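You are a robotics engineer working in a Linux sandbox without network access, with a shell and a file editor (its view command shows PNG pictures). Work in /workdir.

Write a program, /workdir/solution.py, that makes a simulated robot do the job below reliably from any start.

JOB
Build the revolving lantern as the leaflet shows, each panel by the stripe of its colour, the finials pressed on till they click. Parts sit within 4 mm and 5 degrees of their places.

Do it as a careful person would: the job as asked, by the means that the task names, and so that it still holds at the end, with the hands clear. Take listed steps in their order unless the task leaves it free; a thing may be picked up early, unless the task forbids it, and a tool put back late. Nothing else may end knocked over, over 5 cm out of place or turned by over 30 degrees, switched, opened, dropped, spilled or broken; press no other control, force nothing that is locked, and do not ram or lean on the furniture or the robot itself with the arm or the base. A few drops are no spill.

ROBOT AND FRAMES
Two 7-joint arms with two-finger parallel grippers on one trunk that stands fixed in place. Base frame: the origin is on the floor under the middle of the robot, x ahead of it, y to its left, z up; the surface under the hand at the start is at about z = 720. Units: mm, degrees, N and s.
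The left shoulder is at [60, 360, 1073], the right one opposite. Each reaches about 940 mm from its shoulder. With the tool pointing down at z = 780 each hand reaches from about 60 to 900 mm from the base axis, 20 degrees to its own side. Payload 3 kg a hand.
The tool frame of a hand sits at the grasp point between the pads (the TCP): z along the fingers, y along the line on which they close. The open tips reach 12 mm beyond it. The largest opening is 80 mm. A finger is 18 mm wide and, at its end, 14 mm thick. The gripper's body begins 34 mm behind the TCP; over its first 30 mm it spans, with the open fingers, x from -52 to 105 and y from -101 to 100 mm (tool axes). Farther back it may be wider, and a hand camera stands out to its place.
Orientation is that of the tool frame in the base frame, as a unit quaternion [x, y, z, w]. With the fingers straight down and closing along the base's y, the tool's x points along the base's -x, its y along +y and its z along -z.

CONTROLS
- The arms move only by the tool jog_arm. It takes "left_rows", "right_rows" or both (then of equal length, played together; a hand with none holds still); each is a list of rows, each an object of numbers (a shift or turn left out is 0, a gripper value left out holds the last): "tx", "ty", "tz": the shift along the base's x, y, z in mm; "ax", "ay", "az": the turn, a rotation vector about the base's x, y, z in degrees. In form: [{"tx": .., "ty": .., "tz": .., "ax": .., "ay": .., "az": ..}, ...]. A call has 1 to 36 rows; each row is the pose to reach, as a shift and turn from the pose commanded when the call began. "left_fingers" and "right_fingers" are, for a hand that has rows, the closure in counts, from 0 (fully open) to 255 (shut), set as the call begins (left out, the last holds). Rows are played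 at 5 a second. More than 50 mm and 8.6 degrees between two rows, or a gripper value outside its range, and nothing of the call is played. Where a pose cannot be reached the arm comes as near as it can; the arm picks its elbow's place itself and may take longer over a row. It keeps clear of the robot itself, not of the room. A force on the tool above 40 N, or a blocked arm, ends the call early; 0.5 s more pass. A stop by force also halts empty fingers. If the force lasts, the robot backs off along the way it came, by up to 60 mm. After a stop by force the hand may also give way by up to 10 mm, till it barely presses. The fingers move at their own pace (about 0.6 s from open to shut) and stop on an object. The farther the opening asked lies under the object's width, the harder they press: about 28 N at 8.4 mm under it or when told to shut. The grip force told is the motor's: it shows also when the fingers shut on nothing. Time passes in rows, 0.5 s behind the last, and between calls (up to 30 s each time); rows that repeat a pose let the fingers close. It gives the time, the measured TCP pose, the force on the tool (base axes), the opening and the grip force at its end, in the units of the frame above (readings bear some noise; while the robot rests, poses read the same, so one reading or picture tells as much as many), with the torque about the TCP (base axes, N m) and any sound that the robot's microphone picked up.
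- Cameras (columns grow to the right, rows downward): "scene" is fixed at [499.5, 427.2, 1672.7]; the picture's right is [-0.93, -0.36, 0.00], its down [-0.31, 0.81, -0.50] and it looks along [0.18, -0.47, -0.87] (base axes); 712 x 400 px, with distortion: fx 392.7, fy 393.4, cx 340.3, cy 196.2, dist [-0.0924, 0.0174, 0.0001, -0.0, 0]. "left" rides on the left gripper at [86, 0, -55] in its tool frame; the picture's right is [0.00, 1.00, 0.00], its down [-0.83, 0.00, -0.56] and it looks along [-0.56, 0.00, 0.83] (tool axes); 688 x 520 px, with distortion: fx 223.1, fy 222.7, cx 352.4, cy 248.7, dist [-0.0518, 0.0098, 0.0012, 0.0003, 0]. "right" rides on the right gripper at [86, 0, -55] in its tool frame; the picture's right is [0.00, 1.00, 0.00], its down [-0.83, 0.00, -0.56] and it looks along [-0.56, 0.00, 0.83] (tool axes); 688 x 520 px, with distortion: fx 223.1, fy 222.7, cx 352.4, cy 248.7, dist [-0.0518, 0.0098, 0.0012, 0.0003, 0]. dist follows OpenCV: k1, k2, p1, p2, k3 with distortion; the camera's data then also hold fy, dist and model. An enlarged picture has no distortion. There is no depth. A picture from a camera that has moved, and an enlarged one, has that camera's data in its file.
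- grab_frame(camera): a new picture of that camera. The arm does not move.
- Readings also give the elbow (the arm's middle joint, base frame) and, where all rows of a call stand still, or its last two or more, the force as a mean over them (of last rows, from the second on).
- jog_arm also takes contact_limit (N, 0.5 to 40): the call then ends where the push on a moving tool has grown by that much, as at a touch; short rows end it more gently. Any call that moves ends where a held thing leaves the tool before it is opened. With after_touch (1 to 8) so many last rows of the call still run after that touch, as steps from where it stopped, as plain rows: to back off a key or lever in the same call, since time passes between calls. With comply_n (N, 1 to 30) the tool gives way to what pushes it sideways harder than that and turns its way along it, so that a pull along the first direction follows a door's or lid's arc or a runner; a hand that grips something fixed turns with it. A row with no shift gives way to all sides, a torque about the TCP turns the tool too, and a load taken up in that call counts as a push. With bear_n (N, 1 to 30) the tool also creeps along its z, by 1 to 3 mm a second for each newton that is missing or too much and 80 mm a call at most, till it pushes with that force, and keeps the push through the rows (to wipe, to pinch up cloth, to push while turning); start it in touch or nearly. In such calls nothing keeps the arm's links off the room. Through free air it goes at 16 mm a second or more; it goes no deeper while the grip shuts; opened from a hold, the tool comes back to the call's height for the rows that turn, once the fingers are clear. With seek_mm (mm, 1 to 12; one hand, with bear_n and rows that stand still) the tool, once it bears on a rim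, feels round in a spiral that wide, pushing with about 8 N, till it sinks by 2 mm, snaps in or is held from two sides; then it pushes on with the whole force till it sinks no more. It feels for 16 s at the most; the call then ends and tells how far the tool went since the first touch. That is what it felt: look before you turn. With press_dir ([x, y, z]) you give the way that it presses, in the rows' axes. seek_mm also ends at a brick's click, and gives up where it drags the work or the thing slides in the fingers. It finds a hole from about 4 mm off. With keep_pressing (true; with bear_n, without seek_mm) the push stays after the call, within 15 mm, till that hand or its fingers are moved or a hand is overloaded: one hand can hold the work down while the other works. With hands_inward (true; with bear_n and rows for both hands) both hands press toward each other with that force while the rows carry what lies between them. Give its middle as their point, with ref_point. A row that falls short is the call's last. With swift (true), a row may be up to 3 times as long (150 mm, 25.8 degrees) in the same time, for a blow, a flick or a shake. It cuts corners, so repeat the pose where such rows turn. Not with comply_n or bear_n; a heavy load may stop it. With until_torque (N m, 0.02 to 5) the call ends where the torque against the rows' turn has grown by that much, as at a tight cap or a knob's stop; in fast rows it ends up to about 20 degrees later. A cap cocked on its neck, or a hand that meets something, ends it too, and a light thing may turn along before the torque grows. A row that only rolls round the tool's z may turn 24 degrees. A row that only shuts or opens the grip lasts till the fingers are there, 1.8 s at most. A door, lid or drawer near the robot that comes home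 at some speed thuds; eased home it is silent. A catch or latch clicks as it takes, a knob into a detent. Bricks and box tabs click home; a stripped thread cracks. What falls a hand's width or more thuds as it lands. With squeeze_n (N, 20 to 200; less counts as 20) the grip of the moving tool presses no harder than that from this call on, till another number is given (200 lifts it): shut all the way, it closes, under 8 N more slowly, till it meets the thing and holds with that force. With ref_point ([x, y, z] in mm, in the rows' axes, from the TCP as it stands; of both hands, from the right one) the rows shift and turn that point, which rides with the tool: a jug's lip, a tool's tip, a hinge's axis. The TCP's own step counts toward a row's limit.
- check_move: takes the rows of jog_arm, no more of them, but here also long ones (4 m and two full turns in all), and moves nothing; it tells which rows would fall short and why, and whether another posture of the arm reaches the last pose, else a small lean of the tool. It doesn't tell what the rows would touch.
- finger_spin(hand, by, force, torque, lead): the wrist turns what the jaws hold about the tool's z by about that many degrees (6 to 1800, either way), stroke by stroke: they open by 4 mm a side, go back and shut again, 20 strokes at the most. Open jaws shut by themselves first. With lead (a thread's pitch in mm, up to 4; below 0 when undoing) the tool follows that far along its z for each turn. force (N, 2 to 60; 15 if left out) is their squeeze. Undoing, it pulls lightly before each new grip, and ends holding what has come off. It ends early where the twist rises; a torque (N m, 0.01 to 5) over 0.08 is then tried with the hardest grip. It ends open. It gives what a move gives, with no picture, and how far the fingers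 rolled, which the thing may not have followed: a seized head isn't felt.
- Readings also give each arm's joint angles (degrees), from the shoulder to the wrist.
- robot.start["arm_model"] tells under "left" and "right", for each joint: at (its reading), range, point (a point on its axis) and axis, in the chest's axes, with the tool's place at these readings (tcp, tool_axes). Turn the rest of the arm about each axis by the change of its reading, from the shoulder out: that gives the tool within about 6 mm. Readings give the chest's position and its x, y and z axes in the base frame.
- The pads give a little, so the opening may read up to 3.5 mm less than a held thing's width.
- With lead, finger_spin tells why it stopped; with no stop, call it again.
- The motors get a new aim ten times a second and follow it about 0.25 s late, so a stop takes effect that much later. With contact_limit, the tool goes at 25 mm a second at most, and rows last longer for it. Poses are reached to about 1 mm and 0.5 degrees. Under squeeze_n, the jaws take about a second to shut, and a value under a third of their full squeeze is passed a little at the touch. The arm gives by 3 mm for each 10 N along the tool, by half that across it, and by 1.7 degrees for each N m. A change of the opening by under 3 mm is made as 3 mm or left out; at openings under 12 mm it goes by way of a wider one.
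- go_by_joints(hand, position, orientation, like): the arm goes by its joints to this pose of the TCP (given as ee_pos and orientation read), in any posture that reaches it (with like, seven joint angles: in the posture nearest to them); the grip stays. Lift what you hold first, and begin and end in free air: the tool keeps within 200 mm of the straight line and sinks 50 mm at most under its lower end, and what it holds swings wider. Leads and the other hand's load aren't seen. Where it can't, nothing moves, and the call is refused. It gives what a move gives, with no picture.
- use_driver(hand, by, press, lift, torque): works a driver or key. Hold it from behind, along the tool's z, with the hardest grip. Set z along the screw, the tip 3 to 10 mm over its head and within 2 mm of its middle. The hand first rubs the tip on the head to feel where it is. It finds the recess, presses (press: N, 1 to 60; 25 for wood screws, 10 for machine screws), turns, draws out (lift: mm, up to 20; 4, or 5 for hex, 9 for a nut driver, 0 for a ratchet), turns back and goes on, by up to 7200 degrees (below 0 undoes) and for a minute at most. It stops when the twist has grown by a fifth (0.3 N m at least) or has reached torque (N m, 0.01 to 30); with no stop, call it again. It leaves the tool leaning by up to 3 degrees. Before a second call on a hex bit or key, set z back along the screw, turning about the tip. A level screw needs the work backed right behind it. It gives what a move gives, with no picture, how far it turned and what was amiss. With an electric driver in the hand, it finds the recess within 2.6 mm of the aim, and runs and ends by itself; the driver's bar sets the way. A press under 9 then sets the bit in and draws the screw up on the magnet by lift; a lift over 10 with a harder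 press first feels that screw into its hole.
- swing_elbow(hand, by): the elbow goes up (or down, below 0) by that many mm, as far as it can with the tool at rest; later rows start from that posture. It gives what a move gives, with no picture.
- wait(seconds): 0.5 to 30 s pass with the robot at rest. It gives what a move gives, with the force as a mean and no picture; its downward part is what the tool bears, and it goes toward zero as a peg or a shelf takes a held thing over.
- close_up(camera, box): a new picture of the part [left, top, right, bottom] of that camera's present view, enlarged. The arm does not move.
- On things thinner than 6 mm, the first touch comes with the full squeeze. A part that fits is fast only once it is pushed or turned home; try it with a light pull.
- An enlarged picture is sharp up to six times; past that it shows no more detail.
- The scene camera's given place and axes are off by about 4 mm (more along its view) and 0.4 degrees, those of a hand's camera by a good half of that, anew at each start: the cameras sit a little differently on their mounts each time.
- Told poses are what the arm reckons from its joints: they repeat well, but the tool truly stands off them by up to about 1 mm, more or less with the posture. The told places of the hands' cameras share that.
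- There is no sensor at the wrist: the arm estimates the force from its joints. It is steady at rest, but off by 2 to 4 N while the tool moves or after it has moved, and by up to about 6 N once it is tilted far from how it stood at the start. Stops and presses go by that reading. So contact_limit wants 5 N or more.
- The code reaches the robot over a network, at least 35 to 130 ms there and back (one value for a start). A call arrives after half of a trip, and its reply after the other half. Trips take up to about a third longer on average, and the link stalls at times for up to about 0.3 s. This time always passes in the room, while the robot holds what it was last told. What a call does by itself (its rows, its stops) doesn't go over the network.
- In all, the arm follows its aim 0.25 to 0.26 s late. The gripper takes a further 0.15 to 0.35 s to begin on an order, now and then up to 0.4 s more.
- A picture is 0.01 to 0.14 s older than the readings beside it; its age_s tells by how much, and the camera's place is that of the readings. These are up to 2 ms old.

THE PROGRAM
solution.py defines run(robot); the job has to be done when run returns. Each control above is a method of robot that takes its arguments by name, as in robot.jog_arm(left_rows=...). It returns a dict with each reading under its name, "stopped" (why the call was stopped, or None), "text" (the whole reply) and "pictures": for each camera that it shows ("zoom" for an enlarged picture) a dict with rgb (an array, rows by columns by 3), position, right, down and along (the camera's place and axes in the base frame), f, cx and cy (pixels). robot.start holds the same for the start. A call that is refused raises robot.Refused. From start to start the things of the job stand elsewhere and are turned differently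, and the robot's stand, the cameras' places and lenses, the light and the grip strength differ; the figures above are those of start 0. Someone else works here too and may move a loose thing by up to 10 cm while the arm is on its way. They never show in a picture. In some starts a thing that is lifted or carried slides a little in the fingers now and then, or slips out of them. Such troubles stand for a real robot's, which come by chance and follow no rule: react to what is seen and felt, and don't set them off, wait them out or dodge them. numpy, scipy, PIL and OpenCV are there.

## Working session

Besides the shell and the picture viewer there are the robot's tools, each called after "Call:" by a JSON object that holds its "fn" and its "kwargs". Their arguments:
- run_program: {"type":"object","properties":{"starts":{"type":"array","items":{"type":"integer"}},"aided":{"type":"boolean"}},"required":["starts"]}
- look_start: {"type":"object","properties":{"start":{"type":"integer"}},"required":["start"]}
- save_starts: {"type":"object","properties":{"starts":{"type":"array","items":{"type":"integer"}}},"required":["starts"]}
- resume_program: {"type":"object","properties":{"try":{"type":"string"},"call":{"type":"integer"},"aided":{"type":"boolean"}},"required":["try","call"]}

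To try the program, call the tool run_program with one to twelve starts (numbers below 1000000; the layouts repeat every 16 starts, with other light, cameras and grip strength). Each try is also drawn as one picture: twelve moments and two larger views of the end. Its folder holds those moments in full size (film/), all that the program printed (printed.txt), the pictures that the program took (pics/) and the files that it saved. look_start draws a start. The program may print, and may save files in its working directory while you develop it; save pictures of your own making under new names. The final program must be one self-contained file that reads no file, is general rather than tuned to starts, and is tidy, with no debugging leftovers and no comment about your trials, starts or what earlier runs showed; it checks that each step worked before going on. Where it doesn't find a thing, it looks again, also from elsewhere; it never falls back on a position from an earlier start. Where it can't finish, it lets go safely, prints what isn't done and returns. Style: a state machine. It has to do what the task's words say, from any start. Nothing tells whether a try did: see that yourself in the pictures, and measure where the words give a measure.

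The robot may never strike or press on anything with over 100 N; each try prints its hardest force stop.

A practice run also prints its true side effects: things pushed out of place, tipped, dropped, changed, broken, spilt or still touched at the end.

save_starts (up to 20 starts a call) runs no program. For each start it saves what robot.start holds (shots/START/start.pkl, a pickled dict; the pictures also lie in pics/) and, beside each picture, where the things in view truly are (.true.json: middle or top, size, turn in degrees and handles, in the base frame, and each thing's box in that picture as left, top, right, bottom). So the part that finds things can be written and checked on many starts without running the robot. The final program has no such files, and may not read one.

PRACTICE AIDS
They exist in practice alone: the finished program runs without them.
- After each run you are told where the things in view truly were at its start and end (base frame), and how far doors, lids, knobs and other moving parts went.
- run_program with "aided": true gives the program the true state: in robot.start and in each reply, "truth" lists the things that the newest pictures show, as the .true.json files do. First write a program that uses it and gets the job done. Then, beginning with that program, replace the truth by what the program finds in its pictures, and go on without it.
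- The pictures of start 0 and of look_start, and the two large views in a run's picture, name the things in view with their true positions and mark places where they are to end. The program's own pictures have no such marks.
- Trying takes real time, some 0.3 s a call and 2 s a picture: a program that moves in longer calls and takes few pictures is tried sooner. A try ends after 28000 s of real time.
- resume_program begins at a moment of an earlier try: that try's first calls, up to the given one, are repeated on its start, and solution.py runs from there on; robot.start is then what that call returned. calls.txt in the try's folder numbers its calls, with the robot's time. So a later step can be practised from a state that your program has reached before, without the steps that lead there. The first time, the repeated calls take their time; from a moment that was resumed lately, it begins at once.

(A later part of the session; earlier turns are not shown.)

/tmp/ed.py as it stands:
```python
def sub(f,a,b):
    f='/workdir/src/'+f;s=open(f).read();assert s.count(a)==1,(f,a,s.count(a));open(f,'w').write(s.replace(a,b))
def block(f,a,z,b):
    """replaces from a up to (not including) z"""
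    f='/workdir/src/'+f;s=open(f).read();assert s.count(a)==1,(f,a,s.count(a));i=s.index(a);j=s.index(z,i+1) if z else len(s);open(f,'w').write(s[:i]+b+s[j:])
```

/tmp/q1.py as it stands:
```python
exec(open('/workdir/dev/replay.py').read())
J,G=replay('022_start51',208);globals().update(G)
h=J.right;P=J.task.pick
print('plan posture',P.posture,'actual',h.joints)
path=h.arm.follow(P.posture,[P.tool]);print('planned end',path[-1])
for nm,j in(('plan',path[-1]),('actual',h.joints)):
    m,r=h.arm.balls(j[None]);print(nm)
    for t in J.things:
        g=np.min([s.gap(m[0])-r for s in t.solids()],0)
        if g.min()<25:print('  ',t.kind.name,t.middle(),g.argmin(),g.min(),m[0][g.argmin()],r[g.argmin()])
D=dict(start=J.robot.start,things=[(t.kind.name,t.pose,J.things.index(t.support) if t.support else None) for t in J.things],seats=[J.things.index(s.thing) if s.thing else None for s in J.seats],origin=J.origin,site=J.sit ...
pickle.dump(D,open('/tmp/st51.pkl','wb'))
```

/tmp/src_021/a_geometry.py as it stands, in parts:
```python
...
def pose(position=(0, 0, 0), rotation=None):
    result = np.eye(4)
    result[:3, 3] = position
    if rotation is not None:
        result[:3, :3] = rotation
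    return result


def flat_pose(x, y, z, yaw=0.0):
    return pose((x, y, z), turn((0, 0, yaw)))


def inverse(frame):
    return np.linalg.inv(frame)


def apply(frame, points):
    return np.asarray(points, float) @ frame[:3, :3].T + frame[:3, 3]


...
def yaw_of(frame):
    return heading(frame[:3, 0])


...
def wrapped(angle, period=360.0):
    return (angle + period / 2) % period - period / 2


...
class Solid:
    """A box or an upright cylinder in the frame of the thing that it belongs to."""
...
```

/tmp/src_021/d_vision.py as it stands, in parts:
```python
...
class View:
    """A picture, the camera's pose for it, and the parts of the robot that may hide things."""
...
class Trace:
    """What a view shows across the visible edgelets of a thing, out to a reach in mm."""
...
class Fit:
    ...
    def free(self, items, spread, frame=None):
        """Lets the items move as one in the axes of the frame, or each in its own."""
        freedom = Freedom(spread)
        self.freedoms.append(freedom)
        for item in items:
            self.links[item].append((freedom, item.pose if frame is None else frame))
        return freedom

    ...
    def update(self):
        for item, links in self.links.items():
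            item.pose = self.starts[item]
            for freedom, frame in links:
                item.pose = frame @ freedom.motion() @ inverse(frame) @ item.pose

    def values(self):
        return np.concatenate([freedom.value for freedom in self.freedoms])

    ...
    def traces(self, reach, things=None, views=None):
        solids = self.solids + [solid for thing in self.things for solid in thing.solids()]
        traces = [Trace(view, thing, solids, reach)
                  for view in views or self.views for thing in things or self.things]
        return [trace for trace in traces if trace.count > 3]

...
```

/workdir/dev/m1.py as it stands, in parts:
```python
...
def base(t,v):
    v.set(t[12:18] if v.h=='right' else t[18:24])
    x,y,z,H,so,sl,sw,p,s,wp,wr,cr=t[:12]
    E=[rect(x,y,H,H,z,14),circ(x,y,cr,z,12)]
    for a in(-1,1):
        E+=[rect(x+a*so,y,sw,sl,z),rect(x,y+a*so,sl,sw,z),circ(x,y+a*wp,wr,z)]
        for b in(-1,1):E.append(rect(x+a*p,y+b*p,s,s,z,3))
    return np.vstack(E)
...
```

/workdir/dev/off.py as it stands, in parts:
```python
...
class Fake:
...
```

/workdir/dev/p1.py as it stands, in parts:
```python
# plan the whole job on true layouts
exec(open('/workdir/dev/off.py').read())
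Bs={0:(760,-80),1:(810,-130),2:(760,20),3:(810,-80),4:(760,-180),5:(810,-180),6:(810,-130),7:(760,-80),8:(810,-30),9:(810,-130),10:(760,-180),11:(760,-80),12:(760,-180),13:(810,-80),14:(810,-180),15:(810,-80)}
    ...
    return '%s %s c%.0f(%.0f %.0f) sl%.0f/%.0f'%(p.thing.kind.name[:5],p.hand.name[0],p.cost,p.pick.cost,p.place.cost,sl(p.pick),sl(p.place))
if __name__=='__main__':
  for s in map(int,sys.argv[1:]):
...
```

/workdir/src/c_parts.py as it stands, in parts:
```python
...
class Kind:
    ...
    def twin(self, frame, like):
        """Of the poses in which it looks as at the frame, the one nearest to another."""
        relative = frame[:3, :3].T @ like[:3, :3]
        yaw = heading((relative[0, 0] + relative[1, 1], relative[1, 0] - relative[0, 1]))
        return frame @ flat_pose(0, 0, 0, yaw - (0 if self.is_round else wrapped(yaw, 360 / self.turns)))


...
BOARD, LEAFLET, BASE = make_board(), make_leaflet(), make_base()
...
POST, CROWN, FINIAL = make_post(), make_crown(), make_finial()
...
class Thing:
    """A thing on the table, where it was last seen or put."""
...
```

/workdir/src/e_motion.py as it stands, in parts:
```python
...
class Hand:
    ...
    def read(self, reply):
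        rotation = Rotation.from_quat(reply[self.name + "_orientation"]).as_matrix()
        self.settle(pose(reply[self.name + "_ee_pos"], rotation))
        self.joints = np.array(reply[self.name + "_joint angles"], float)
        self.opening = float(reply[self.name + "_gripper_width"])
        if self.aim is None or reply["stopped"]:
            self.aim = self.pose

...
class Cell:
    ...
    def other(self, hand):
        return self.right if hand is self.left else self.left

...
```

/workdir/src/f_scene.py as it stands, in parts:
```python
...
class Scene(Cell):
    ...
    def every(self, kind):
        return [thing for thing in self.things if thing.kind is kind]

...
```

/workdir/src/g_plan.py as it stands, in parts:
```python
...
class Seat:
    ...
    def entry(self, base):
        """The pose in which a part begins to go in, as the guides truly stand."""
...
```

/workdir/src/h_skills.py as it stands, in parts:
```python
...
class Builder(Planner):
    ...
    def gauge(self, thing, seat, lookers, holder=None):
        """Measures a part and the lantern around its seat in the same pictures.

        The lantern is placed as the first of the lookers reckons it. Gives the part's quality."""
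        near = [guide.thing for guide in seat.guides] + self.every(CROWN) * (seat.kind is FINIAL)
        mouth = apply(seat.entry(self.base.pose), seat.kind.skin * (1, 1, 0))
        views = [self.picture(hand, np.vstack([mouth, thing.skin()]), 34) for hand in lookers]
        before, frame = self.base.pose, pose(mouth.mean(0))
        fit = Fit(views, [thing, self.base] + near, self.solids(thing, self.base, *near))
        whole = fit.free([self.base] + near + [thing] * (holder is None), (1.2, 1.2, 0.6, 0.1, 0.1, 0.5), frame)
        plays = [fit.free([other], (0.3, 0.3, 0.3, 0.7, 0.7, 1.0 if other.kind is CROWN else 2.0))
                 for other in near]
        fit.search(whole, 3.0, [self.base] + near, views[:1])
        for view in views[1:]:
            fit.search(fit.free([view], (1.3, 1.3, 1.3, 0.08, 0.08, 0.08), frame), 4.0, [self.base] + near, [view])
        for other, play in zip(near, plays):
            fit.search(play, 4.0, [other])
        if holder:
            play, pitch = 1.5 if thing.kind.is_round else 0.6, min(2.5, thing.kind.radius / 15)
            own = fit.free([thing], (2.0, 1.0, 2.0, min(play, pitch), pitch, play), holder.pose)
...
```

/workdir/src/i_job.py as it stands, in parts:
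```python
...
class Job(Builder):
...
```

```bash
cd /workdir && sed -i "s/    G=J.gauge.__globals__/    G=J.sight.__globals__/" dev/g1.py && cat /tmp/q1.txt; pgrep -fa "q1.py|g1.py"; timeout 570 python dev/g1.py 022_start55 280 800; cat /tmp/q1.txt
```

```text
281 post 2 q0.72 [-0.7 -0.3  0.5] [-0.2  0.2 -0.1]
287 post 2 q0.74 [-0.7 -0.3  0.5] [-0.2  0.2 -0.1]
298 post 2 q0.75 [-0.7 -0.3  0.5] [-0.2  0.2 -0.1] [ 0.2  0.2 -0. ]
301 post 2 q0.76 [-0.7 -0.3  0.5] [-0.2  0.2 -0.1] [ 0.2  0.2 -0. ]
307 post 2 q0.75 [-0.7 -0.3  0.5] [-0.2  0.2 -0.1] [ 0.2  0.2 -0. ]
313 post 2 q0.76 [-0.7 -0.3  0.5] [-0.2  0.2 -0.1] [ 0.2  0.2 -0. ]
325 red panel 2 q0.63 [0.4 0.5 0.2] [-0.1 -0.1  0.1] [ 0.2  0.2 -0. ] [0.7 0.4 0.1]
329 red panel 2 q0.64 [0.3 0.5 0.1] [-0.2 -0.2  0.1] [ 0.2  0.2 -0. ] [0.7 0.4 0.1]
335 red panel 2 q0.63 [0.  0.5 0.2] [-0.7 -0.1  0.1] [ 0.2  0.2 -0. ] [0.7 0.4 0.1]
341 red panel 2 q0.52 [-0.7  0.2 -0.2] [-0.9 -0.2 -0.3] [ 0.2  0.2 -0. ] [0.7 0.4 0.1]
352 yellow panel 2 q0.63 [-1.8  2.7 -0.2] [-0.9 -0.2 -0.3] [-1.2 -0.4 -0.2] [0.7 0.4 0.1]
356 yellow panel 2 q0.60 [-2.1  4.8 -0.1] [-0.9 -0.2 -0.3] [-1.1 -0.1 -0.3] [0.7 0.4 0.1]
362 yellow panel 2 q0.59 [-2.8  7.8 -0.2] [-0.9 -0.2 -0.3] [-1.2 -0.1 -0.3] [0.7 0.4 0.1]
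365 yellow panel 2 q0.59 [-2.5  8.6 -0.3] [-0.9 -0.2 -0.3] [-1.1  0.1 -0.3] [0.7 0.4 0.1]
368 yellow panel 2 q0.62 [-2.6 10.6 -0.3] [-0.9 -0.2 -0.3] [-1.  -0.  -0.3] [0.7 0.4 0.1]
374 yellow panel 2 q0.59 [-4.4 14.3 -0.6] [-0.9 -0.2 -0.3] [-0.8  0.9 -0.2] [0.7 0.4 0.1]
380 yellow panel 2 q0.50 [-5.1 12.4 -0.7] [-0.9 -0.2 -0.3] [-0.6 -0.1 -0. ] [0.7 0.4 0.1]
384 yellow panel 2 q0.71 [-2.9  7.   0.2] [-0.9 -0.2 -0.3] [ 0.3 -1.6 -0.2] [0.7 0.4 0.1]
395 yellow panel 2 q0.61 [-2.6  9.8  0.2] [-0.9 -0.2 -0.3] [-0.3 -0.4 -0.2] [0.7 0.4 0.1]
399 yellow panel 2 q0.62 [-1.9  8.   0.4] [-0.9 -0.2 -0.3] [-0.3 -0.  -0.1] [0.7 0.4 0.1]
405 yellow panel 2 q0.61 [-1.9  8.7  0.4] [-0.9 -0.2 -0.3] [-0.2 -0.1 -0.1] [0.7 0.4 0.1]
408 yellow panel 2 q0.61 [-2.  11.4  0.4] [-0.9 -0.2 -0.3] [-0.1 -0.2 -0.1] [0.7 0.4 0.1]
411 yellow panel 2 q0.59 [-1.3  8.9  0.5] [-0.9 -0.2 -0.3] [-0.2 -0.1 -0. ] [0.7 0.4 0.1]
417 yellow panel 2 q0.60 [-2.2 13.4  0.2] [-0.9 -0.2 -0.3] [ 0.1 -0.  -0. ] [0.7 0.4 0.1]
420 yellow panel 2 q0.61 [-2.4 13.5  0.3] [-0.9 -0.2 -0.3] [0.1 0.1 0. ] [0.7 0.4 0.1]
424 yellow panel 2 q0.60 [-2.4 13.8  0.4] [-0.9 -0.2 -0.3] [ 0.  -0.1  0.1] [0.7 0.4 0.1]
430 yellow panel 2 q0.58 [-2.9 15.6  0.2] [-0.9 -0.2 -0.3] [0.  0.1 0.1] [0.7 0.4 0.1]
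436 yellow panel 2 q0.59 [-2.8 13.2  0.4] [-0.9 -0.2 -0.3] [ 0.5 -0.2  0.2] [0.7 0.4 0.1]
439 yellow panel 2 q0.61 [-2.1  7.3  0.3] [-0.9 -0.2 -0.3] [0.3 0.2 0.3] [0.7 0.4 0.1]
450 yellow panel 2 q0.61 [-1.6  9.1  0.3] [-0.9 -0.2 -0.3] [ 0.  -0.1  0.2] [0.7 0.4 0.1]
454 yellow panel 2 q0.61 [-1.8  9.   0.6] [-0.9 -0.2 -0.3] [0.3 0.  0.1] [0.7 0.4 0.1]
460 yellow panel 2 q0.62 [-2.3 10.2  0.6] [-0.9 -0.2 -0.3] [ 0.3 -0.   0. ] [0.7 0.4 0.1]
463 yellow panel 2 q0.61 [-1.9  8.9  0.7] [-0.9 -0.2 -0.3] [ 0.3 -0.   0. ] [0.7 0.4 0.1]
466 yellow panel 2 q0.62 [-2.2  8.7  0.7] [-0.9 -0.2 -0.3] [0.3 0.  0.1] [0.7 0.4 0.1]
472 yellow panel 2 q0.61 [-1.2  8.5  0.8] [-0.9 -0.2 -0.3] [0.5 0.1 0.1] [0.7 0.4 0.1]
478 yellow panel 2 q0.60 [1.3 9.5 0.8] [-0.9 -0.2 -0.3] [-6.9  0.   0.1] [0.7 0.4 0.1]
481 yellow panel 2 q0.70 [2.7 6.  0.9] [-0.9 -0.2 -0.3] [-6.7 -1.4 -0. ] [0.7 0.4 0.1]
492 yellow panel 2 q0.59 [-0.4  7.4  0.9] [-0.9 -0.2 -0.3] [ 0.2 -0.3  0.2] [0.7 0.4 0.1]
496 yellow panel 2 q0.62 [-0.4  7.5  0.9] [-0.9 -0.2 -0.3] [ 0.3 -0.2  0.2] [0.7 0.4 0.1]
502 yellow panel 2 q0.62 [-0.6  8.2  0.9] [-0.9 -0.2 -0.3] [0.4 0.  0.3] [0.7 0.4 0.1]
505 yellow panel 2 q0.62 [-1.9  7.9  0.9] [-0.9 -0.2 -0.3] [0.4 0.1 0.4] [0.7 0.4 0.1]
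508 yellow panel 2 q0.61 [-0.7  7.7  0.9] [-0.9 -0.2 -0.3] [ 0.4 -0.   0.4] [0.7 0.4 0.1]
514 yellow panel 2 q0.62 [-0.5  8.2  0.9] [-0.9 -0.2 -0.3] [0.4 0.  0.5] [0.7 0.4 0.1]
517 yellow panel 2 q0.62 [-1.2  8.   0.7] [-0.9 -0.2 -0.3] [ 0.3 -0.1  0.5] [0.7 0.4 0.1]
520 yellow panel 2 q0.61 [-0.9  8.   0.6] [-0.9 -0.2 -0.3] [ 0.3 -0.1  0.5] [0.7 0.4 0.1]
526 yellow panel 2 q0.61 [-1.3  8.6  0.4] [-0.9 -0.2 -0.3] [ 0.4 -0.1  0.5] [0.7 0.4 0.1]
529 yellow panel 2 q0.62 [-1.8  8.2  0.3] [-0.9 -0.2 -0.3] [ 0.4 -0.1  0.6] [0.7 0.4 0.1]
532 yellow panel 2 q0.62 [-1.4  8.3  0.2] [-0.9 -0.2 -0.3] [ 0.3 -0.   0.5] [0.7 0.4 0.1]
538 yellow panel 2 q0.62 [0.  9.9 0.1] [-0.9 -0.2 -0.3] [ 0.4 -0.   0.5] [0.7 0.4 0.1]
541 yellow panel 2 q0.61 [-1.1  8.  -0. ] [-0.9 -0.2 -0.3] [0.4 0.  0.5] [0.7 0.4 0.1]
544 yellow panel 2 q0.61 [-0.9  8.  -0.1] [-0.9 -0.2 -0.3] [ 0.3 -0.2  0.5] [0.7 0.4 0.1]
550 yellow panel 2 q0.62 [-2.1  8.2  0.1] [-0.9 -0.2 -0.3] [ 0.6 -0.1  0.4] [0.7 0.4 0.1]
558 yellow panel 2 q0.60 [-1.   8.7  0.1] [-0.9 -0.2 -0.3] [ 0.5 -0.2  0.4] [0.7 0.4 0.1]
562 yellow panel 2 q0.62 [-0.9  8.  -0. ] [-0.9 -0.2 -0.3] [ 0.5 -0.1  0.5] [0.7 0.4 0.1]
568 yellow panel 2 q0.62 [-0.5  8.5 -0.1] [-0.9 -0.2 -0.3] [0.6 0.  0.5] [0.7 0.4 0.1]
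571 yellow panel 2 q0.61 [-1.   7.6 -0.2] [-0.9 -0.2 -0.3] [ 0.4 -0.2  0.4] [0.7 0.4 0.1]
574 yellow panel 2 q0.62 [-1.1  7.7 -0.3] [-0.9 -0.2 -0.3] [ 0.4 -0.1  0.5] [0.7 0.4 0.1]
580 yellow panel 2 q0.62 [-0.5  8.3 -0.3] [-0.9 -0.2 -0.3] [ 0.5 -0.2  0.5] [0.7 0.4 0.1]
583 yellow panel 2 q0.62 [-1.   7.8 -0.3] [-0.9 -0.2 -0.3] [ 0.5 -0.1  0.4] [0.7 0.4 0.1]
586 yellow panel 2 q0.62 [-0.8  7.9 -0.3] [-0.9 -0.2 -0.3] [ 0.6 -0.2  0.4] [0.7 0.4 0.1]
592 yellow panel 2 q0.60 [-3.2  8.2 -0.2] [-0.9 -0.2 -0.3] [0.8 0.  0.4] [0.7 0.4 0.1]
595 yellow panel 2 q0.62 [-2.5  8.5 -0.1] [-0.9 -0.2 -0.3] [0.7 0.1 0.4] [0.7 0.4 0.1]
598 yellow panel 2 q0.62 [-1.6  8.1 -0.1] [-0.9 -0.2 -0.3] [ 0.7 -0.   0.4] [0.7 0.4 0.1]
604 yellow panel 2 q0.61 [ 0.3  8.4 -0.3] [-0.9 -0.2 -0.3] [ 0.6 -0.2  0.5] [0.7 0.4 0.1]
607 yellow panel 2 q0.61 [-0.6  7.6 -0.4] [-0.9 -0.2 -0.3] [ 0.5 -0.3  0.5] [0.7 0.4 0.1]
610 yellow panel 2 q0.62 [-0.7  7.7 -0.5] [-0.9 -0.2 -0.3] [ 0.5 -0.2  0.5] [0.7 0.4 0.1]
616 yellow panel 2 q0.61 [ 0.7  8.1 -0.5] [-0.9 -0.2 -0.3] [ 0.7 -0.1  0.5] [0.7 0.4 0.1]
624 yellow panel 2 q0.62 [-0.5  8.4 -0.4] [-0.9 -0.2 -0.3] [ 0.6 -0.4  0.4] [0.7 0.4 0.1]
628 yellow panel 2 q0.62 [-0.5  8.  -0.3] [-0.9 -0.2 -0.3] [ 0.7 -0.2  0.4] [0.7 0.4 0.1]
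634 yellow panel 2 q0.61 [ 1.2  9.6 -0.4] [-0.9 -0.2 -0.3] [ 0.7 -0.2  0.5] [0.7 0.4 0.1]
637 yellow panel 2 q0.62 [-0.3  7.7 -0.5] [-0.9 -0.2 -0.3] [ 0.7 -0.1  0.5] [0.7 0.4 0.1]
640 yellow panel 2 q0.62 [-0.4  7.9 -0.5] [-0.9 -0.2 -0.3] [ 0.7 -0.2  0.5] [0.7 0.4 0.1]
646 yellow panel 2 q0.62 [-1.   7.8 -0.5] [-0.9 -0.2 -0.3] [ 0.8 -0.2  0.5] [0.7 0.4 0.1]
649 yellow panel 2 q0.62 [-0.6  7.7 -0.5] [-0.9 -0.2 -0.3] [ 0.7 -0.4  0.4] [0.7 0.4 0.1]
652 yellow panel 2 q0.62 [-0.3  7.7 -0.6] [-0.9 -0.2 -0.3] [ 0.7 -0.1  0.5] [0.7 0.4 0.1]
658 yellow panel 2 q0.61 [ 0.2  8.6 -0.6] [-0.9 -0.2 -0.3] [ 0.8 -0.   0.5] [0.7 0.4 0.1]
661 yellow panel 2 q0.62 [-0.2  7.5 -0.6] [-0.9 -0.2 -0.3] [ 0.7 -0.2  0.6] [0.7 0.4 0.1]
664 yellow panel 2 q0.62 [-0.2  7.6 -0.7] [-0.9 -0.2 -0.3] [ 0.8 -0.1  0.5] [0.7 0.4 0.1]
670 yellow panel 2 q0.62 [-0.7  7.3 -0.6] [-0.9 -0.2 -0.3] [ 0.9 -0.2  0.5] [0.7 0.4 0.1]
673 yellow panel 2 q0.62 [-0.5  7.6 -0.6] [-0.9 -0.2 -0.3] [ 0.9 -0.2  0.5] [0.7 0.4 0.1]
676 yellow panel 2 q0.61 [-0.1  7.7 -0.6] [-0.9 -0.2 -0.3] [ 0.9 -0.2  0.5] [0.7 0.4 0.1]
682 yellow panel 2 q0.61 [ 0.7  7.7 -0.6] [-0.9 -0.2 -0.3] [ 0.9 -0.2  0.5] [0.7 0.4 0.1]
709 yellow panel 2 q0.58 [-0.4  8.2 -0.5] [-0.9 -0.2 -0.3] [ 0.7 -0.2  0.5] [0.7 0.4 0.1]
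713 yellow panel 2 q0.63 [ 0.4  7.8 -0.6] [-0.9 -0.2 -0.3] [0.7 0.  0.5] [0.7 0.4 0.1]
719 yellow panel 2 q0.60 [ 0.5  7.8 -0.4] [-0.9 -0.2 -0.3] [0.7 0.1 0.5] [0.7 0.4 0.1]
722 yellow panel 2 q0.61 [ 0.2  8.4 -0.4] [-0.9 -0.2 -0.3] [0.7 0.1 0.5] [0.7 0.4 0.1]
725 yellow panel 2 q0.62 [ 0.3  7.5 -0.4] [-0.9 -0.2 -0.3] [ 0.7 -0.2  0.5] [0.7 0.4 0.1]
731 yellow panel 2 q0.61 [ 1.4  7.6 -0.5] [-0.9 -0.2 -0.3] [ 0.6 -0.2  0.4] [0.7 0.4 0.1]
734 yellow panel 2 q0.61 [ 0.2  7.2 -0.5] [-0.9 -0.2 -0.3] [ 0.5 -0.2  0.4] [0.7 0.4 0.1]
737 yellow panel 2 q0.60 [ 0.3  6.1 -0.6] [-0.9 -0.2 -0.3] [ 0.4 -0.2  0.4] [0.7 0.4 0.1]
743 yellow panel 2 q0.58 [ 3.6  6.4 -1. ] [-0.9 -0.2 -0.3] [0.2 0.  0.5] [0.7 0.4 0.1]
746 yellow panel 2 q0.59 [ 0.5  5.5 -0.9] [-0.9 -0.2 -0.3] [ 0.3 -0.1  0.5] [0.7 0.4 0.1]
749 yellow panel 2 q0.60 [ 0.8  4.  -0.9] [-0.9 -0.2 -0.3] [0.3 0.  0.5] [0.7 0.4 0.1]
755 yellow panel 2 q0.61 [ 2.4  3.9 -0.9] [-0.9 -0.2 -0.3] [0.1 0.  0.5] [0.7 0.4 0.1]
758 yellow panel 2 q0.62 [ 0.9  2.7 -1. ] [-0.9 -0.2 -0.3] [ 0.  -0.2  0.5] [0.7 0.4 0.1]
761 yellow panel 2 q0.63 [ 1.5  0.6 -0.9] [-0.9 -0.2 -0.3] [ 0.  -0.1  0.5] [0.7 0.4 0.1]
767 yellow panel 2 q0.61 [ 1.4  0.6 -0.8] [-0.9 -0.2 -0.3] [ 0.2 -0.   0.5] [0.7 0.4 0.1]
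773 yellow panel 2 q0.62 [ 1.4 -0.1 -0.6] [-0.9 -0.2 -0.3] [ 0.7 -0.3  0.6] [0.7 0.4 0.1]
784 yellow panel 2 q0.63 [ 1.4 -0.1 -0.6] [ 0.3  3.2 -0.6] [ 0.7 -0.3  0.6] [0.2 0.4 0.2]
788 yellow panel 2 q0.64 [ 1.4 -0.1 -0.6] [ 0.6  0.1 -0.7] [ 0.7 -0.3  0.6] [0.1 0.3 0.2]
794 yellow panel 2 q0.62 [ 1.4 -0.1 -0.6] [ 0.6  0.5 -0.7] [ 0.7 -0.3  0.6] [0.1 0.2 0.2]
800 yellow panel 2 q0.65 [ 1.4 -0.1 -0.6] [ 1.9 -0.1 -0.8] [ 0.7 -0.3  0.6] [0.4 0.2 0.2]
```

```bash
cd /workdir && sed -n 38,97p src/d_vision.py; cat /tmp/q1.txt; for r in runs/022_start*; do awk '/ task /{k=$3} / enter depth/{n[k]++; if($4<2.0)f[k]++} END{for(k in n)if(f[k])printf "%s %d/%d  ",k,f[k],n[k]; print ""}' $r/log.txt; done
```

```text
class View:
    """A picture, the camera's pose for it, and the parts of the robot that may hide things."""

    def __init__(self, picture, hand, blockers):
        self.hand, self.blockers = hand, blockers
        self.told = camera_pose(picture)
        self.pose = self.told @ hand.mount_error
        self.focus, self.centre = picture["f"], np.array([picture["cx"], picture["cy"]])
        self.rgb = cv2.GaussianBlur(np.asarray(picture["rgb"], np.uint8), (0, 0), 0.7)
        self.size = np.array(self.rgb.shape[1::-1])

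    def project(self, points):
        """The pixels at which points show, and their depths."""
        local = (np.asarray(points) - self.pose[:3, 3]) @ self.pose[:3, :3]
        depth = np.maximum(local[..., 2], 1e-3)
        return self.centre + self.focus * local[..., :2] / depth[..., None], depth

    def shows(self, points, solids=(), border=4):
        pixels = self.project(points)[0]
        seen = ((pixels > border) & (pixels < self.size - border)).all(1)
        eye = self.pose[:3, 3]
        seen[seen] = ~hidden(eye, points[seen], self.blockers, 0.8)
        seen[seen] = ~hidden(eye, points[seen], solids, -0.6)
        return seen

    def sample(self, pixels):
        pixels = np.clip(pixels, -1e4, 1e4).astype(np.float32)
        return cv2.remap(self.rgb, pixels, None, cv2.INTER_LINEAR,
                         borderMode=cv2.BORDER_REPLICATE).astype(np.float32)

    def open_pixels(self, solids):
        """A mask of the pixels that neither the robot nor these solids cover."""
        mask = np.ones(self.rgb.shape[:2], np.uint8)
        for solid in self.blockers + solids:
            pixels, depth = self.project(solid.outline(1.0))
            pixels = pixels[depth > 5]
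            if len(pixels) > 2:
                cv2.fillConvexPoly(mask, cv2.convexHull(np.clip(pixels, -9e3, 9e3).astype(np.int32)), 0)
        return mask


class Trace:
    """What a view shows across the visible edgelets of a thing, out to a reach in mm."""

    def __init__(self, view, thing, solids, reach):
        self.view, self.thing = view, thing
        rows, eye = thing.kind.edges, view.pose[:3, 3]
        to_eye = apply(inverse(thing.pose), eye) - rows[:, :3]
        rows = rows[((rows[:, 6:9] * to_eye).sum(1) > 0) != ((rows[:, 9:12] * to_eye).sum(1) > 0)]
        points = apply(thing.pose, rows[:, :3])
        seen = view.shows(points, solids)
        self.count, self.visible = int(seen.sum()), seen.mean() if len(seen) else 0.0
        if not self.count:
            return
        rows, self.points = rows[seen], points[seen]
        tangents, outward = rows[:, 3:6] @ thing.pose[:3, :3].T, rows[:, 12:15] @ thing.pose[:3, :3].T
        across = np.cross(tangents, self.points - eye)
        across *= np.where((across * outward).sum(1) < 0, -1, 1)[:, None]
crown 1/2  
finial 2/6  









yellow 23/28  
```

```bash
cd /workdir && (setsid nohup python -u /tmp/q1.py > /tmp/q1.txt 2>&1 &) ; cat dev/off.py | head -30; cat > dev/g2.py <<'EOF'
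# python dev/g2.py FILES : runs the present gauge on saved inputs
exec(open('/workdir/dev/off.py').read())
def load(p):
    D=pickle.load(open(p,'rb'));J=Job(Fake(D['start']));K={k.name:k for k in list(globals().values()) if isinstance(k,Kind)}
    J.things=[Thing(K[n],q) for n,q in zip(D['kinds'],D['pre'])];J.base,J.board=J.every(BASE)[0],J.every(BOARD)[0];V=[]
    for h,(m,c) in zip(J.hands,D['hands']):h.mount_error,h.board_colour=m,c
    for s,i in zip(J.seats,D['seats']):s.thing=None if i is None else J.things[i]
    for d in map(pickle.loads,D['views']):
        v=View.__new__(View);vars(v).update(d);v.hand=getattr(J,d['hand']);v.blockers=[Solid(*s) for s in d['blockers']];V.append(v)
    holder=D['holder'] and getattr(J,D['holder'][0])
    if holder:holder.pose=D['holder'][1]
    it=iter(V);J.picture=lambda *a:next(it);J.note=lambda *a,**k:None
    return J,J.things[D['thing']],J.seats[D['seat']],V,holder,D
def report(J,t,seat):
    inv=inverse(J.base.pose);e=seat.kind.twin(seat.entry(J.base.pose),t.pose)
    return [apply(inv@s.thing.pose,s.kind.top)[:2]-apply(s.local,s.kind.top)[:2] for s in seat.guides]+['rel',t.pose[:3,3]-e[:3,3],'yaw %.1f'%wrapped(yaw_of(t.pose)-yaw_of(e))]
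if __name__=='__main__':
  for p in sys.argv[1:]:
    J,t,seat,V,holder,D=load(p)
    q=J.gauge(t,seat,[v.hand for v in V],holder);new=report(J,t,seat)
    for th,x in zip(J.things,D['post']):th.pose=x
    print(p[-14:-4],t.kind.name[:6],'q%.2f'%q,*new,'| old',*report(J,t,seat))
EOF
python - <<'EOF'
exec(open('/workdir/dev/ed.py').read())
sub('h_skills.py','''        near = [guide.thing for guide in seat.guides] + self.every(CROWN) * (seat.kind is FINIAL)
''','''        near = [guide.thing for guide in seat.guides] + self.every(CROWN) * (seat.kind is FINIAL)
        for guide in seat.guides:
            yaw = yaw_of(inverse(self.base.pose) @ guide.thing.pose)
            guide.thing.pose = self.base.pose @ guide.local @ flat_pose(0, 0, 0, np.clip(wrapped(yaw, 90), -4, 4))
''')
EOF
python dev/g2.py /tmp/gauge/022_start55_{325,329,335,341,352,356,362,365,368,374,395,399,405,492,502,709,713,761,767,784,788,794}.pkl
```

```text
import os;os.environ['OMP_NUM_THREADS']=os.environ['OPENBLAS_NUM_THREADS']='1'
import pickle,json,glob,sys,time
exec(compile(''.join(open(f).read() for f in sorted(glob.glob('/workdir/src/*.py'))),'all','exec'))
np.set_printoptions(suppress=True,precision=1,linewidth=200)
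def truth(s):
    T={}
    for f in glob.glob(f'/workdir/shots/{s%16}/pics/*.true.json'):
        for t in json.load(open(f))['things']: T[(t['name'],tuple(t['centre']))]=t
    return list(T.values())
class Fake:
    class Refused(Exception): pass
    def __init__(s,start): s.start=start
def load(run):
    st,D=pickle.load(open(f'/workdir/runs/{run}/D.pkl','rb'));S=Scene(Fake(st));V=[]
    for d in D:
        for h in S.hands:h.read(d['state'])
        h=S.left if d['hand']=='left' else S.right
        V.append(View(d['pic'],h,h.gripper(h.pose)+S.other(h).solids()))
    return S,V
def overlay(view,things,solids,crop=None,size=None):
    im=view.rgb.copy();k=1;o=np.zeros(2)
    if crop is not None:
        px=view.project(crop.skin())[0];c=(px.min(0)+px.max(0))/2;half=max((px.max(0)-px.min(0)).max()*.65,20);k=size/2/half;o=c-half
        im=cv2.warpAffine(im,np.array([[k,0,-o[0]*k],[0,k,-o[1]*k]]),(size,size),flags=cv2.INTER_CUBIC)
    for t in things:
        if t.kind.edges is None:continue
        tr=Trace(view,t,solids,1.0)
        if not tr.count:continue
        off,cl=tr.match(1.0);g=cl*np.exp(-.5*off**2/(.35**2+tr.grain**2))
        for p,q in zip((view.project(tr.points)[0]-o)*k,g): cv2.circle(im,(int(p[0]*16),int(p[1]*16)),18,(0,255,0) if q>.4 else (0,80,255),-1,cv2.LINE_AA,4)
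tart55_325 red pa q0.63 [0.5 0.5] [-0.2 -0. ] rel [ 1.5 -0.4 28.8] yaw 0.2 | old [0.4 0.5] [-0.1 -0.1] rel [ 1.5 -0.3 28.9] yaw 0.2
tart55_329 red pa q0.64 [0.3 0.5] [-0.3 -0.3] rel [ 0.1 -0.5  6.8] yaw 0.0 | old [0.3 0.5] [-0.2 -0.2] rel [ 0.  -0.5  6.9] yaw 0.1
tart55_335 red pa q0.63 [0.  0.5] [-0.7 -0.1] rel [ 0.1  0.  -5.4] yaw 0.1 | old [0.  0.5] [-0.7 -0.1] rel [ 0.1  0.1 -5.4] yaw 0.1
tart55_341 red pa q0.53 [-0.5  0.2] [-0.9 -0.1] rel [  -1.6    0.2 -118.3] yaw -0.2 | old [-0.7  0.2] [-0.9 -0.2] rel [  -3.3   -0.7 -118.7] yaw 0.5
tart55_352 yellow q0.64 [-1.  -0.1] [-1.5 -0.4] rel [-0.6  2.2 28. ] yaw 0.0 | old [-1.8  2.7] [-1.2 -0.4] rel [-0.1  0.5 27.9] yaw -1.7
tart55_356 yellow q0.60 [-0.9 -0.1] [-1.2 -0.2] rel [-0.6  1.7  6.7] yaw 1.5 | old [-2.1  4.8] [-1.1 -0.1] rel [ 0.1 -0.9  6.5] yaw -1.1
tart55_362 yellow q0.58 [-0.8 -0.3] [-1.1 -0. ] rel [1.1 3.1 0.2] yaw 2.7 | old [-2.8  7.8] [-1.2 -0.1] rel [ 2.1 -0.9  0.2] yaw -1.3
tart55_365 yellow q0.59 [-0.6 -0.2] [-1.1  0.1] rel [ 0.9  2.9 11.1] yaw 2.6 | old [-2.5  8.6] [-1.1  0.1] rel [ 1.8 -1.6 11. ] yaw -1.7
tart55_368 yellow q0.62 [-0.4 -0.1] [-1. -0.] rel [-1.1  4.1  6.5] yaw 4.4 | old [-2.6 10.6] [-1. -0.] rel [-0.  -1.3  6.3] yaw -1.0
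tart55_374 yellow q0.59 [ 1.9 -0.1] [-0.9  0.9] rel [-1.8  5.5 -5.6] yaw 5.8 | old [-4.4 14.3] [-0.8  0.9] rel [ 1.4 -1.8 -5.7] yaw -1.5
tart55_395 yellow q0.61 [-0.2 -0.4] [-0.6 -0.3] rel [ 0.5  1.1 30.1] yaw 0.1 | old [-2.6  9.8] [-0.3 -0.4] rel [ 1.7 -4.1 29.8] yaw -5.1
tart55_399 yellow q0.62 [-0.  -0.5] [-0.5 -0.1] rel [-1.2  6.   7.3] yaw 5.0 | old [-1.9  8. ] [-0.3 -0. ] rel [-0.3  1.6  7.1] yaw 0.7
tart55_405 yellow q0.61 [-0.7 -0.3] [-0.3 -0.1] rel [ 1.4  5.2 -0.3] yaw 4.4 | old [-1.9  8.7] [-0.2 -0.1] rel [ 2.   0.6 -0.6] yaw -0.2
tart55_492 yellow q0.59 [1.  0.2] [ 0.3 -0.2] rel [-1.5 -0.3 29.8] yaw -0.1 | old [-0.4  7.4] [ 0.2 -0.3] rel [-0.7 -3.9 29.8] yaw -3.8
tart55_502 yellow q0.62 [1.4 0.2] [ 0.3 -0. ] rel [ 1.1  5.1 -0.5] yaw 3.5 | old [-0.6  8.2] [0.4 0. ] rel [ 2.   1.1 -0.5] yaw -0.5
tart55_709 yellow q0.58 [1.3 0.4] [ 0.5 -0.2] rel [-1.5  0.3 27.8] yaw -0.6 | old [-0.4  8.2] [ 0.7 -0.2] rel [-0.7 -3.5 27.8] yaw -4.4
tart55_713 yellow q0.63 [ 1.1 -0. ] [ 0.7 -0. ] rel [-0.6  4.6  6.3] yaw 4.0 | old [0.4 7.8] [0.7 0. ] rel [-0.4  0.7  6.4] yaw 0.2
tart55_761 yellow q0.63 [1.4 2. ] [0.2 0. ] rel [-0.3 -0.   6.1] yaw 0.1 | old [1.5 0.6] [ 0.  -0.1] rel [-0.4  1.1  6.6] yaw 1.1
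tart55_767 yellow q0.61 [ 0.8 -0. ] [0.2 0. ] rel [ 0.1  0.6 -5.5] yaw 0.2 | old [1.4 0.6] [ 0.2 -0. ] rel [-0.3  0.5 -5.3] yaw 0.0
tart55_784 yellow q0.64 [0.8 0.3] [0.2 0.5] rel [-0.8  0.2 27.9] yaw -0.6 | old [0.3 3.2] [0.2 0.4] rel [-0.5 -1.1 28.1] yaw -1.9
tart55_788 yellow q0.64 [ 0.5 -0.1] [-0.   0.2] rel [0.1 1.9 5.7] yaw 1.5 | old [0.6 0.1] [0.1 0.3] rel [0.  1.8 5.8] yaw 1.4
tart55_794 yellow q0.63 [0.5 0.5] [-0.1  0.1] rel [ 0.4 -0.2 -5.4] yaw -0.1 | old [0.6 0.5] [0.1 0.2] rel [ 0.3 -0.2 -5.4] yaw -0.1
```

```bash
cd /workdir && grep -n "Fit(" src/*.py; python - <<'EOF'
exec(open('/workdir/dev/ed.py').read())
sub('d_vision.py','''        solids = self.solids + [solid for thing in self.things for solid in thing.solids()]
        traces = [Trace(view, thing, solids, reach)
''','''        """The traces of the things; the first thing's edges are kept out of those of the others."""
        solids = self.solids + [solid for thing in self.things for solid in thing.solids()]
        halo = [Solid(solid.frame, solid.half + 2.0, solid.is_round) for solid in self.things[0].solids()]
        traces = [Trace(view, thing, solids + halo * (thing is not self.things[0]), reach)
''')
sub('h_skills.py','''        plays = [fit.free([other], (0.3, 0.3, 0.3, 0.7, 0.7, 1.0 if other.kind is CROWN else 2.0))
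''','''        plays = [fit.free([other], (0.3, 0.3, 0.3, 0.35, 0.35, 1.0 if other.kind is CROWN else 2.0))
''')
EOF
python dev/g2.py /tmp/gauge/022_start55_{335,341,352,356,362,374,395,492,502,709,713,761,767,773,784,788,794,800}.pkl; timeout 400 python dev/g1.py 022_start45 350 545 > /tmp/a.txt;  python dev/g2.py /tmp/gauge/022_start45_*.pkl; cat /tmp/q1.txt
```

```text
src/f_scene.py:56:        fit = Fit(views, [thing], self.solids(thing))
src/f_scene.py:168:        fit = Fit(views, [self.base], self.solids(self.base))
src/f_scene.py:281:        fit = Fit(views, [thing], self.solids(thing))
src/h_skills.py:84:        fit = Fit(views, [thing, self.base] + near, self.solids(thing, self.base, *near))
tart55_335 red pa q0.63 [0.2 0.3] [-0.6 -0.1] rel [-0.1  0.1 -5.4] yaw 0.3 | old [0.  0.5] [-0.7 -0.1] rel [ 0.1  0.1 -5.4] yaw 0.1
tart55_341 red pa q0.56 [-0.5  0.2] [-0.8  0. ] rel [  -4.9   -0.4 -122.3] yaw -0.5 | old [-0.7  0.2] [-0.9 -0.2] rel [  -3.3   -0.7 -118.7] yaw 0.5
tart55_352 yellow q0.64 [-0.7 -0.5] [-1.3 -0.3] rel [-0.8  2.3 28.1] yaw 0.2 | old [-1.8  2.7] [-1.2 -0.4] rel [-0.1  0.5 27.9] yaw -1.7
tart55_356 yellow q0.60 [-0.7 -0.1] [-1.1 -0.1] rel [-0.7  1.7  6.7] yaw 1.5 | old [-2.1  4.8] [-1.1 -0.1] rel [ 0.1 -0.9  6.5] yaw -1.1
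tart55_362 yellow q0.59 [-0.8 -0.1] [-1. -0.] rel [1.  3.  0.1] yaw 2.6 | old [-2.8  7.8] [-1.2 -0.1] rel [ 2.1 -0.9  0.2] yaw -1.3
tart55_374 yellow q0.59 [ 1.6 -0.1] [-0.9  0.8] rel [-1.6  5.5 -5.7] yaw 5.7 | old [-4.4 14.3] [-0.8  0.9] rel [ 1.4 -1.8 -5.7] yaw -1.5
tart55_395 yellow q0.61 [-0.1 -0.7] [-0.6 -0.2] rel [ 0.4  1.2 30.2] yaw 0.3 | old [-2.6  9.8] [-0.3 -0.4] rel [ 1.7 -4.1 29.8] yaw -5.1
tart55_492 yellow q0.59 [0.7 0.4] [ 0.2 -0.2] rel [-1.4 -0.3 29.9] yaw -0.1 | old [-0.4  7.4] [ 0.2 -0.3] rel [-0.7 -3.9 29.8] yaw -3.8
tart55_502 yellow q0.62 [1.4 0.3] [ 0.2 -0. ] rel [ 1.1  5.  -0.6] yaw 3.4 | old [-0.6  8.2] [0.4 0. ] rel [ 2.   1.1 -0.5] yaw -0.5
tart55_709 yellow q0.59 [ 1.2 -0.2] [ 0.3 -0.1] rel [-1.5  0.6 27.8] yaw -0.2 | old [-0.4  8.2] [ 0.7 -0.2] rel [-0.7 -3.5 27.8] yaw -4.4
tart55_713 yellow q0.63 [1.  0.1] [0.6 0. ] rel [-0.6  4.5  6.3] yaw 3.9 | old [0.4 7.8] [0.7 0. ] rel [-0.4  0.7  6.4] yaw 0.2
tart55_761 yellow q0.63 [0.8 0.1] [ 0. -0.] rel [0.  1.1 6.4] yaw 1.2 | old [1.5 0.6] [ 0.  -0.1] rel [-0.4  1.1  6.6] yaw 1.1
tart55_767 yellow q0.61 [ 0.7 -0.1] [ 0.1 -0. ] rel [ 0.2  0.7 -5.6] yaw 0.3 | old [1.4 0.6] [ 0.2 -0. ] rel [-0.3  0.5 -5.3] yaw 0.0
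tart55_773 yellow q0.59 [1. 0.] [ 0.5 -0.2] rel [   0.2    0.1 -119.9] yaw -0.3 | old [ 1.4 -0.1] [ 0.7 -0.3] rel [  -0.1   -0.1 -122.2] yaw -0.1
tart55_784 yellow q0.64 [0.9 0.5] [0.2 0.4] rel [-0.8  0.2 27.9] yaw -0.7 | old [0.3 3.2] [0.2 0.4] rel [-0.5 -1.1 28.1] yaw -1.9
tart55_788 yellow q0.64 [0.2 0.3] [-0.   0.1] rel [0.2 1.7 5.6] yaw 1.3 | old [0.6 0.1] [0.1 0.3] rel [0.  1.8 5.8] yaw 1.4
tart55_794 yellow q0.63 [0.3 0.5] [-0.1  0.2] rel [ 0.4 -0.2 -5.6] yaw -0.2 | old [0.6 0.5] [0.1 0.2] rel [ 0.3 -0.2 -5.4] yaw -0.1
tart55_800 yellow q0.65 [ 1.1 -0. ] [0.2 0.2] rel [  -0.2    5.1 -117.2] yaw 0.2 | old [ 1.9 -0.1] [0.4 0.2] rel [  -1.5    1.8 -116.9] yaw 0.2
tart45_354 red pa q0.52 [-0.   0.1] [-0.2  0.3] rel [   0.7    0.7 -120.2] yaw -0.3 | old [0.2 0.4] [-0.1  0.4] rel [  -2.2   -0.2 -119.4] yaw -0.1
tart45_366 yellow q0.64 [0. 0.] [-0.2 -0.4] rel [ 2.   1.  27.7] yaw 0.0 | old [0.3 0.1] [-0.1 -0.4] rel [ 1.9  1.  27.7] yaw -0.0
tart45_370 yellow q0.65 [ 0. -0.] [-0.1 -0.4] rel [0.6 0.5 6.7] yaw 0.0 | old [ 0.3 -0. ] [-0.  -0.4] rel [0.4 0.5 6.8] yaw -0.0
tart45_376 yellow q0.62 [-0.  -0.2] [-0.1 -0.4] rel [ 0.4 -0.1 -5.9] yaw 0.1 | old [0.1 0.2] [-0.  -0.3] rel [ 0.3 -0.2 -5.9] yaw -0.1
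tart45_382 yellow q0.75 [ 0.1 -0. ] [ 0.4 -0.2] rel [  -0.1    1.9 -117.8] yaw -0.0 | old [0.4 0. ] [ 0.5 -0.3] rel [  -0.3    2.  -117.8] yaw -0.0
tart45_393 yellow q0.69 [0.5 0.1] [-0.5 -0.2] rel [-0.8 -0.4 28.7] yaw -0.5 | old [0.2 0.5] [-0.5 -0.1] rel [-0.7 -0.7 28.6] yaw -0.6
tart45_397 yellow q0.68 [0.3 0.7] [-0.5 -0.1] rel [ 0.7 -0.6  5.6] yaw -0.2 | old [0.3 0.5] [-0.5 -0.1] rel [ 0.6 -0.5  5.7] yaw -0.1
tart45_403 yellow q0.70 [0.2 0.7] [-0.4 -0.2] rel [-0.1  0.  -5.3] yaw -0.2 | old [0.2 0.6] [-0.4 -0.3] rel [ 0.   0.1 -5.2] yaw -0.2
tart45_409 yellow q0.65 [0.8 0.1] [-0.1 -0.3] rel [  -1.5    0.1 -116.2] yaw 0.1 | old [1.8 0.2] [-0.  -0.3] rel [  -2.2   -1.9 -118.2] yaw -0.1
tart45_421 red pa q0.60 [ 0.2 -0.2] [-0.1 -0.2] rel [ 1.3 -0.6 27. ] yaw -0.5 | old [ 0.7 -0. ] [ 0.  -0.5] rel [ 0.  -0.6 27.6] yaw 0.3
tart45_425 red pa q0.65 [0.1 0. ] [-0.  -0.5] rel [ 0.4 -1.5  6.3] yaw 0.2 | old [0.1 0. ] [ 0.1 -0.6] rel [ 0.3 -1.5  6.5] yaw 0.1
tart45_431 red pa q0.63 [0.3 0. ] [ 0.5 -0.5] rel [ 0.1 -0.1 -5.7] yaw 0.0 | old [0.2 0. ] [ 0.6 -0.6] rel [ 0.  -0.1 -5.5] yaw -0.1
tart45_437 red pa q0.59 [0.3 0. ] [0.3 0. ] rel [   1.2   -1.1 -122.6] yaw -0.1 | old [0.2 0. ] [ 0.3 -0. ] rel [   1.1   -1.1 -122.4] yaw -0.2
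tart45_449 crown q0.67 [-0.2 -1.6] [-0.1  0.4] [0.8 0.1] [ 1.1 -0.2] rel [ 1.3  0.2 12.6] yaw -0.5 | old [ 3.2 -2.3] [0.5 0.3] [0.9 0.1] [ 1.5 -0.3] rel [ 0.4  0.4 12.6] yaw -0.1
tart45_452 crown q0.67 [-0.2 -1.4] [0.1 0.5] [0.5 0.3] [1.1 0. ] rel [ 0.8 -0.1  6.9] yaw -0.6 | old [ 2.7 -2. ] [ 0.5 -0. ] [0.7 0.1] [1.6 0.1] rel [0.  0.1 6.7] yaw -0.2
tart45_458 crown q0.69 [-0.2 -1.3] [-0.4  0.5] [ 0.8 -0. ] [ 1.3 -0.4] rel [ 1.2  0.2 -5.3] yaw -0.5 | old [ 3.2 -2. ] [ 0.2 -0.7] [0.9 0. ] [ 2.1 -0.2] rel [ 0.   0.6 -5.3] yaw 0.0
tart45_464 crown q0.73 [-0.9 -0.6] [-1.2  1.1] [0.8 0.1] [ 0.2 -0.7] rel [  1.9   0.  -17.2] yaw -0.2 | old [-1.1 -0.3] [-1.1 -0.2] [0.8 0.2] [3.8 0. ] rel [  0.9   0.1 -17.3] yaw -0.5
tart45_475 finial q0.81 [1.5 1.1] rel [-0.6 -2.7 12. ] yaw -0.0 | old [-1.5 -0.2] rel [ 2.9 -1.3 11.3] yaw -0.0
tart45_479 finial q0.81 [1.5 1.4] rel [-3.3 -1.5  5.6] yaw 0.0 | old [-1.7 -0.2] rel [ 0.6 -0.   5.4] yaw -0.0
tart45_485 finial q0.81 [1.1 1.4] rel [-2.8 -1.4 -0.2] yaw -0.0 | old [-2.  -0.1] rel [ 0.9  0.3 -0.3] yaw -0.0
tart45_488 finial q0.84 [-1.3 -0.5] rel [ 0.6  0.9 11.3] yaw -0.0 | old [-1.8 -0. ] rel [ 1.1  0.3 11.3] yaw -0.0
tart45_492 finial q0.82 [-1.4 -0.5] rel [1.  1.  6.1] yaw -0.0 | old [-1.7 -0.2] rel [1.  0.6 5.9] yaw -0.0
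tart45_498 finial q0.81 [1.9 1.1] rel [-3.7 -1.7  0. ] yaw 0.0 | old [2.3 0.7] rel [-3.5 -1.9 -0.1] yaw 0.0
tart45_501 finial q0.84 [1.8 0.7] rel [-3.2 -1.6 11. ] yaw -0.0 | old [2.4 0.5] rel [-3.3 -1.7 11.1] yaw -0.0
tart45_504 finial q0.80 [1.6 0.7] rel [ 1.  -0.   6.1] yaw -0.0 | old [2.5 0.4] rel [0.2 0.2 6.4] yaw -0.0
tart45_510 finial q0.80 [0.9 0.9] rel [ 1.1 -0.2 -5.1] yaw -0.0 | old [2.  0.2] rel [ 0.4 -0.  -5.2] yaw -0.0
tart45_524 finial q0.85 [-0.1 -0.8] rel [ 1.1  0.5 11.6] yaw 0.0 | old [ 0.2 -0.2] rel [ 1.   0.7 11.5] yaw 0.0
tart45_527 finial q0.84 [-0.2 -0.8] rel [-0.8 -0.3  6.3] yaw 0.0 | old [ 0.4 -0.2] rel [-0.9 -0.2  6.3] yaw 0.0
tart45_533 finial q0.83 [ 1.2 -0.4] rel [-1.4  0.6 -4.8] yaw 0.0 | old [ 0.7 -0.7] rel [-0.5  0.8 -4.9] yaw 0.0
bash: line 216: setsid: command not found
```

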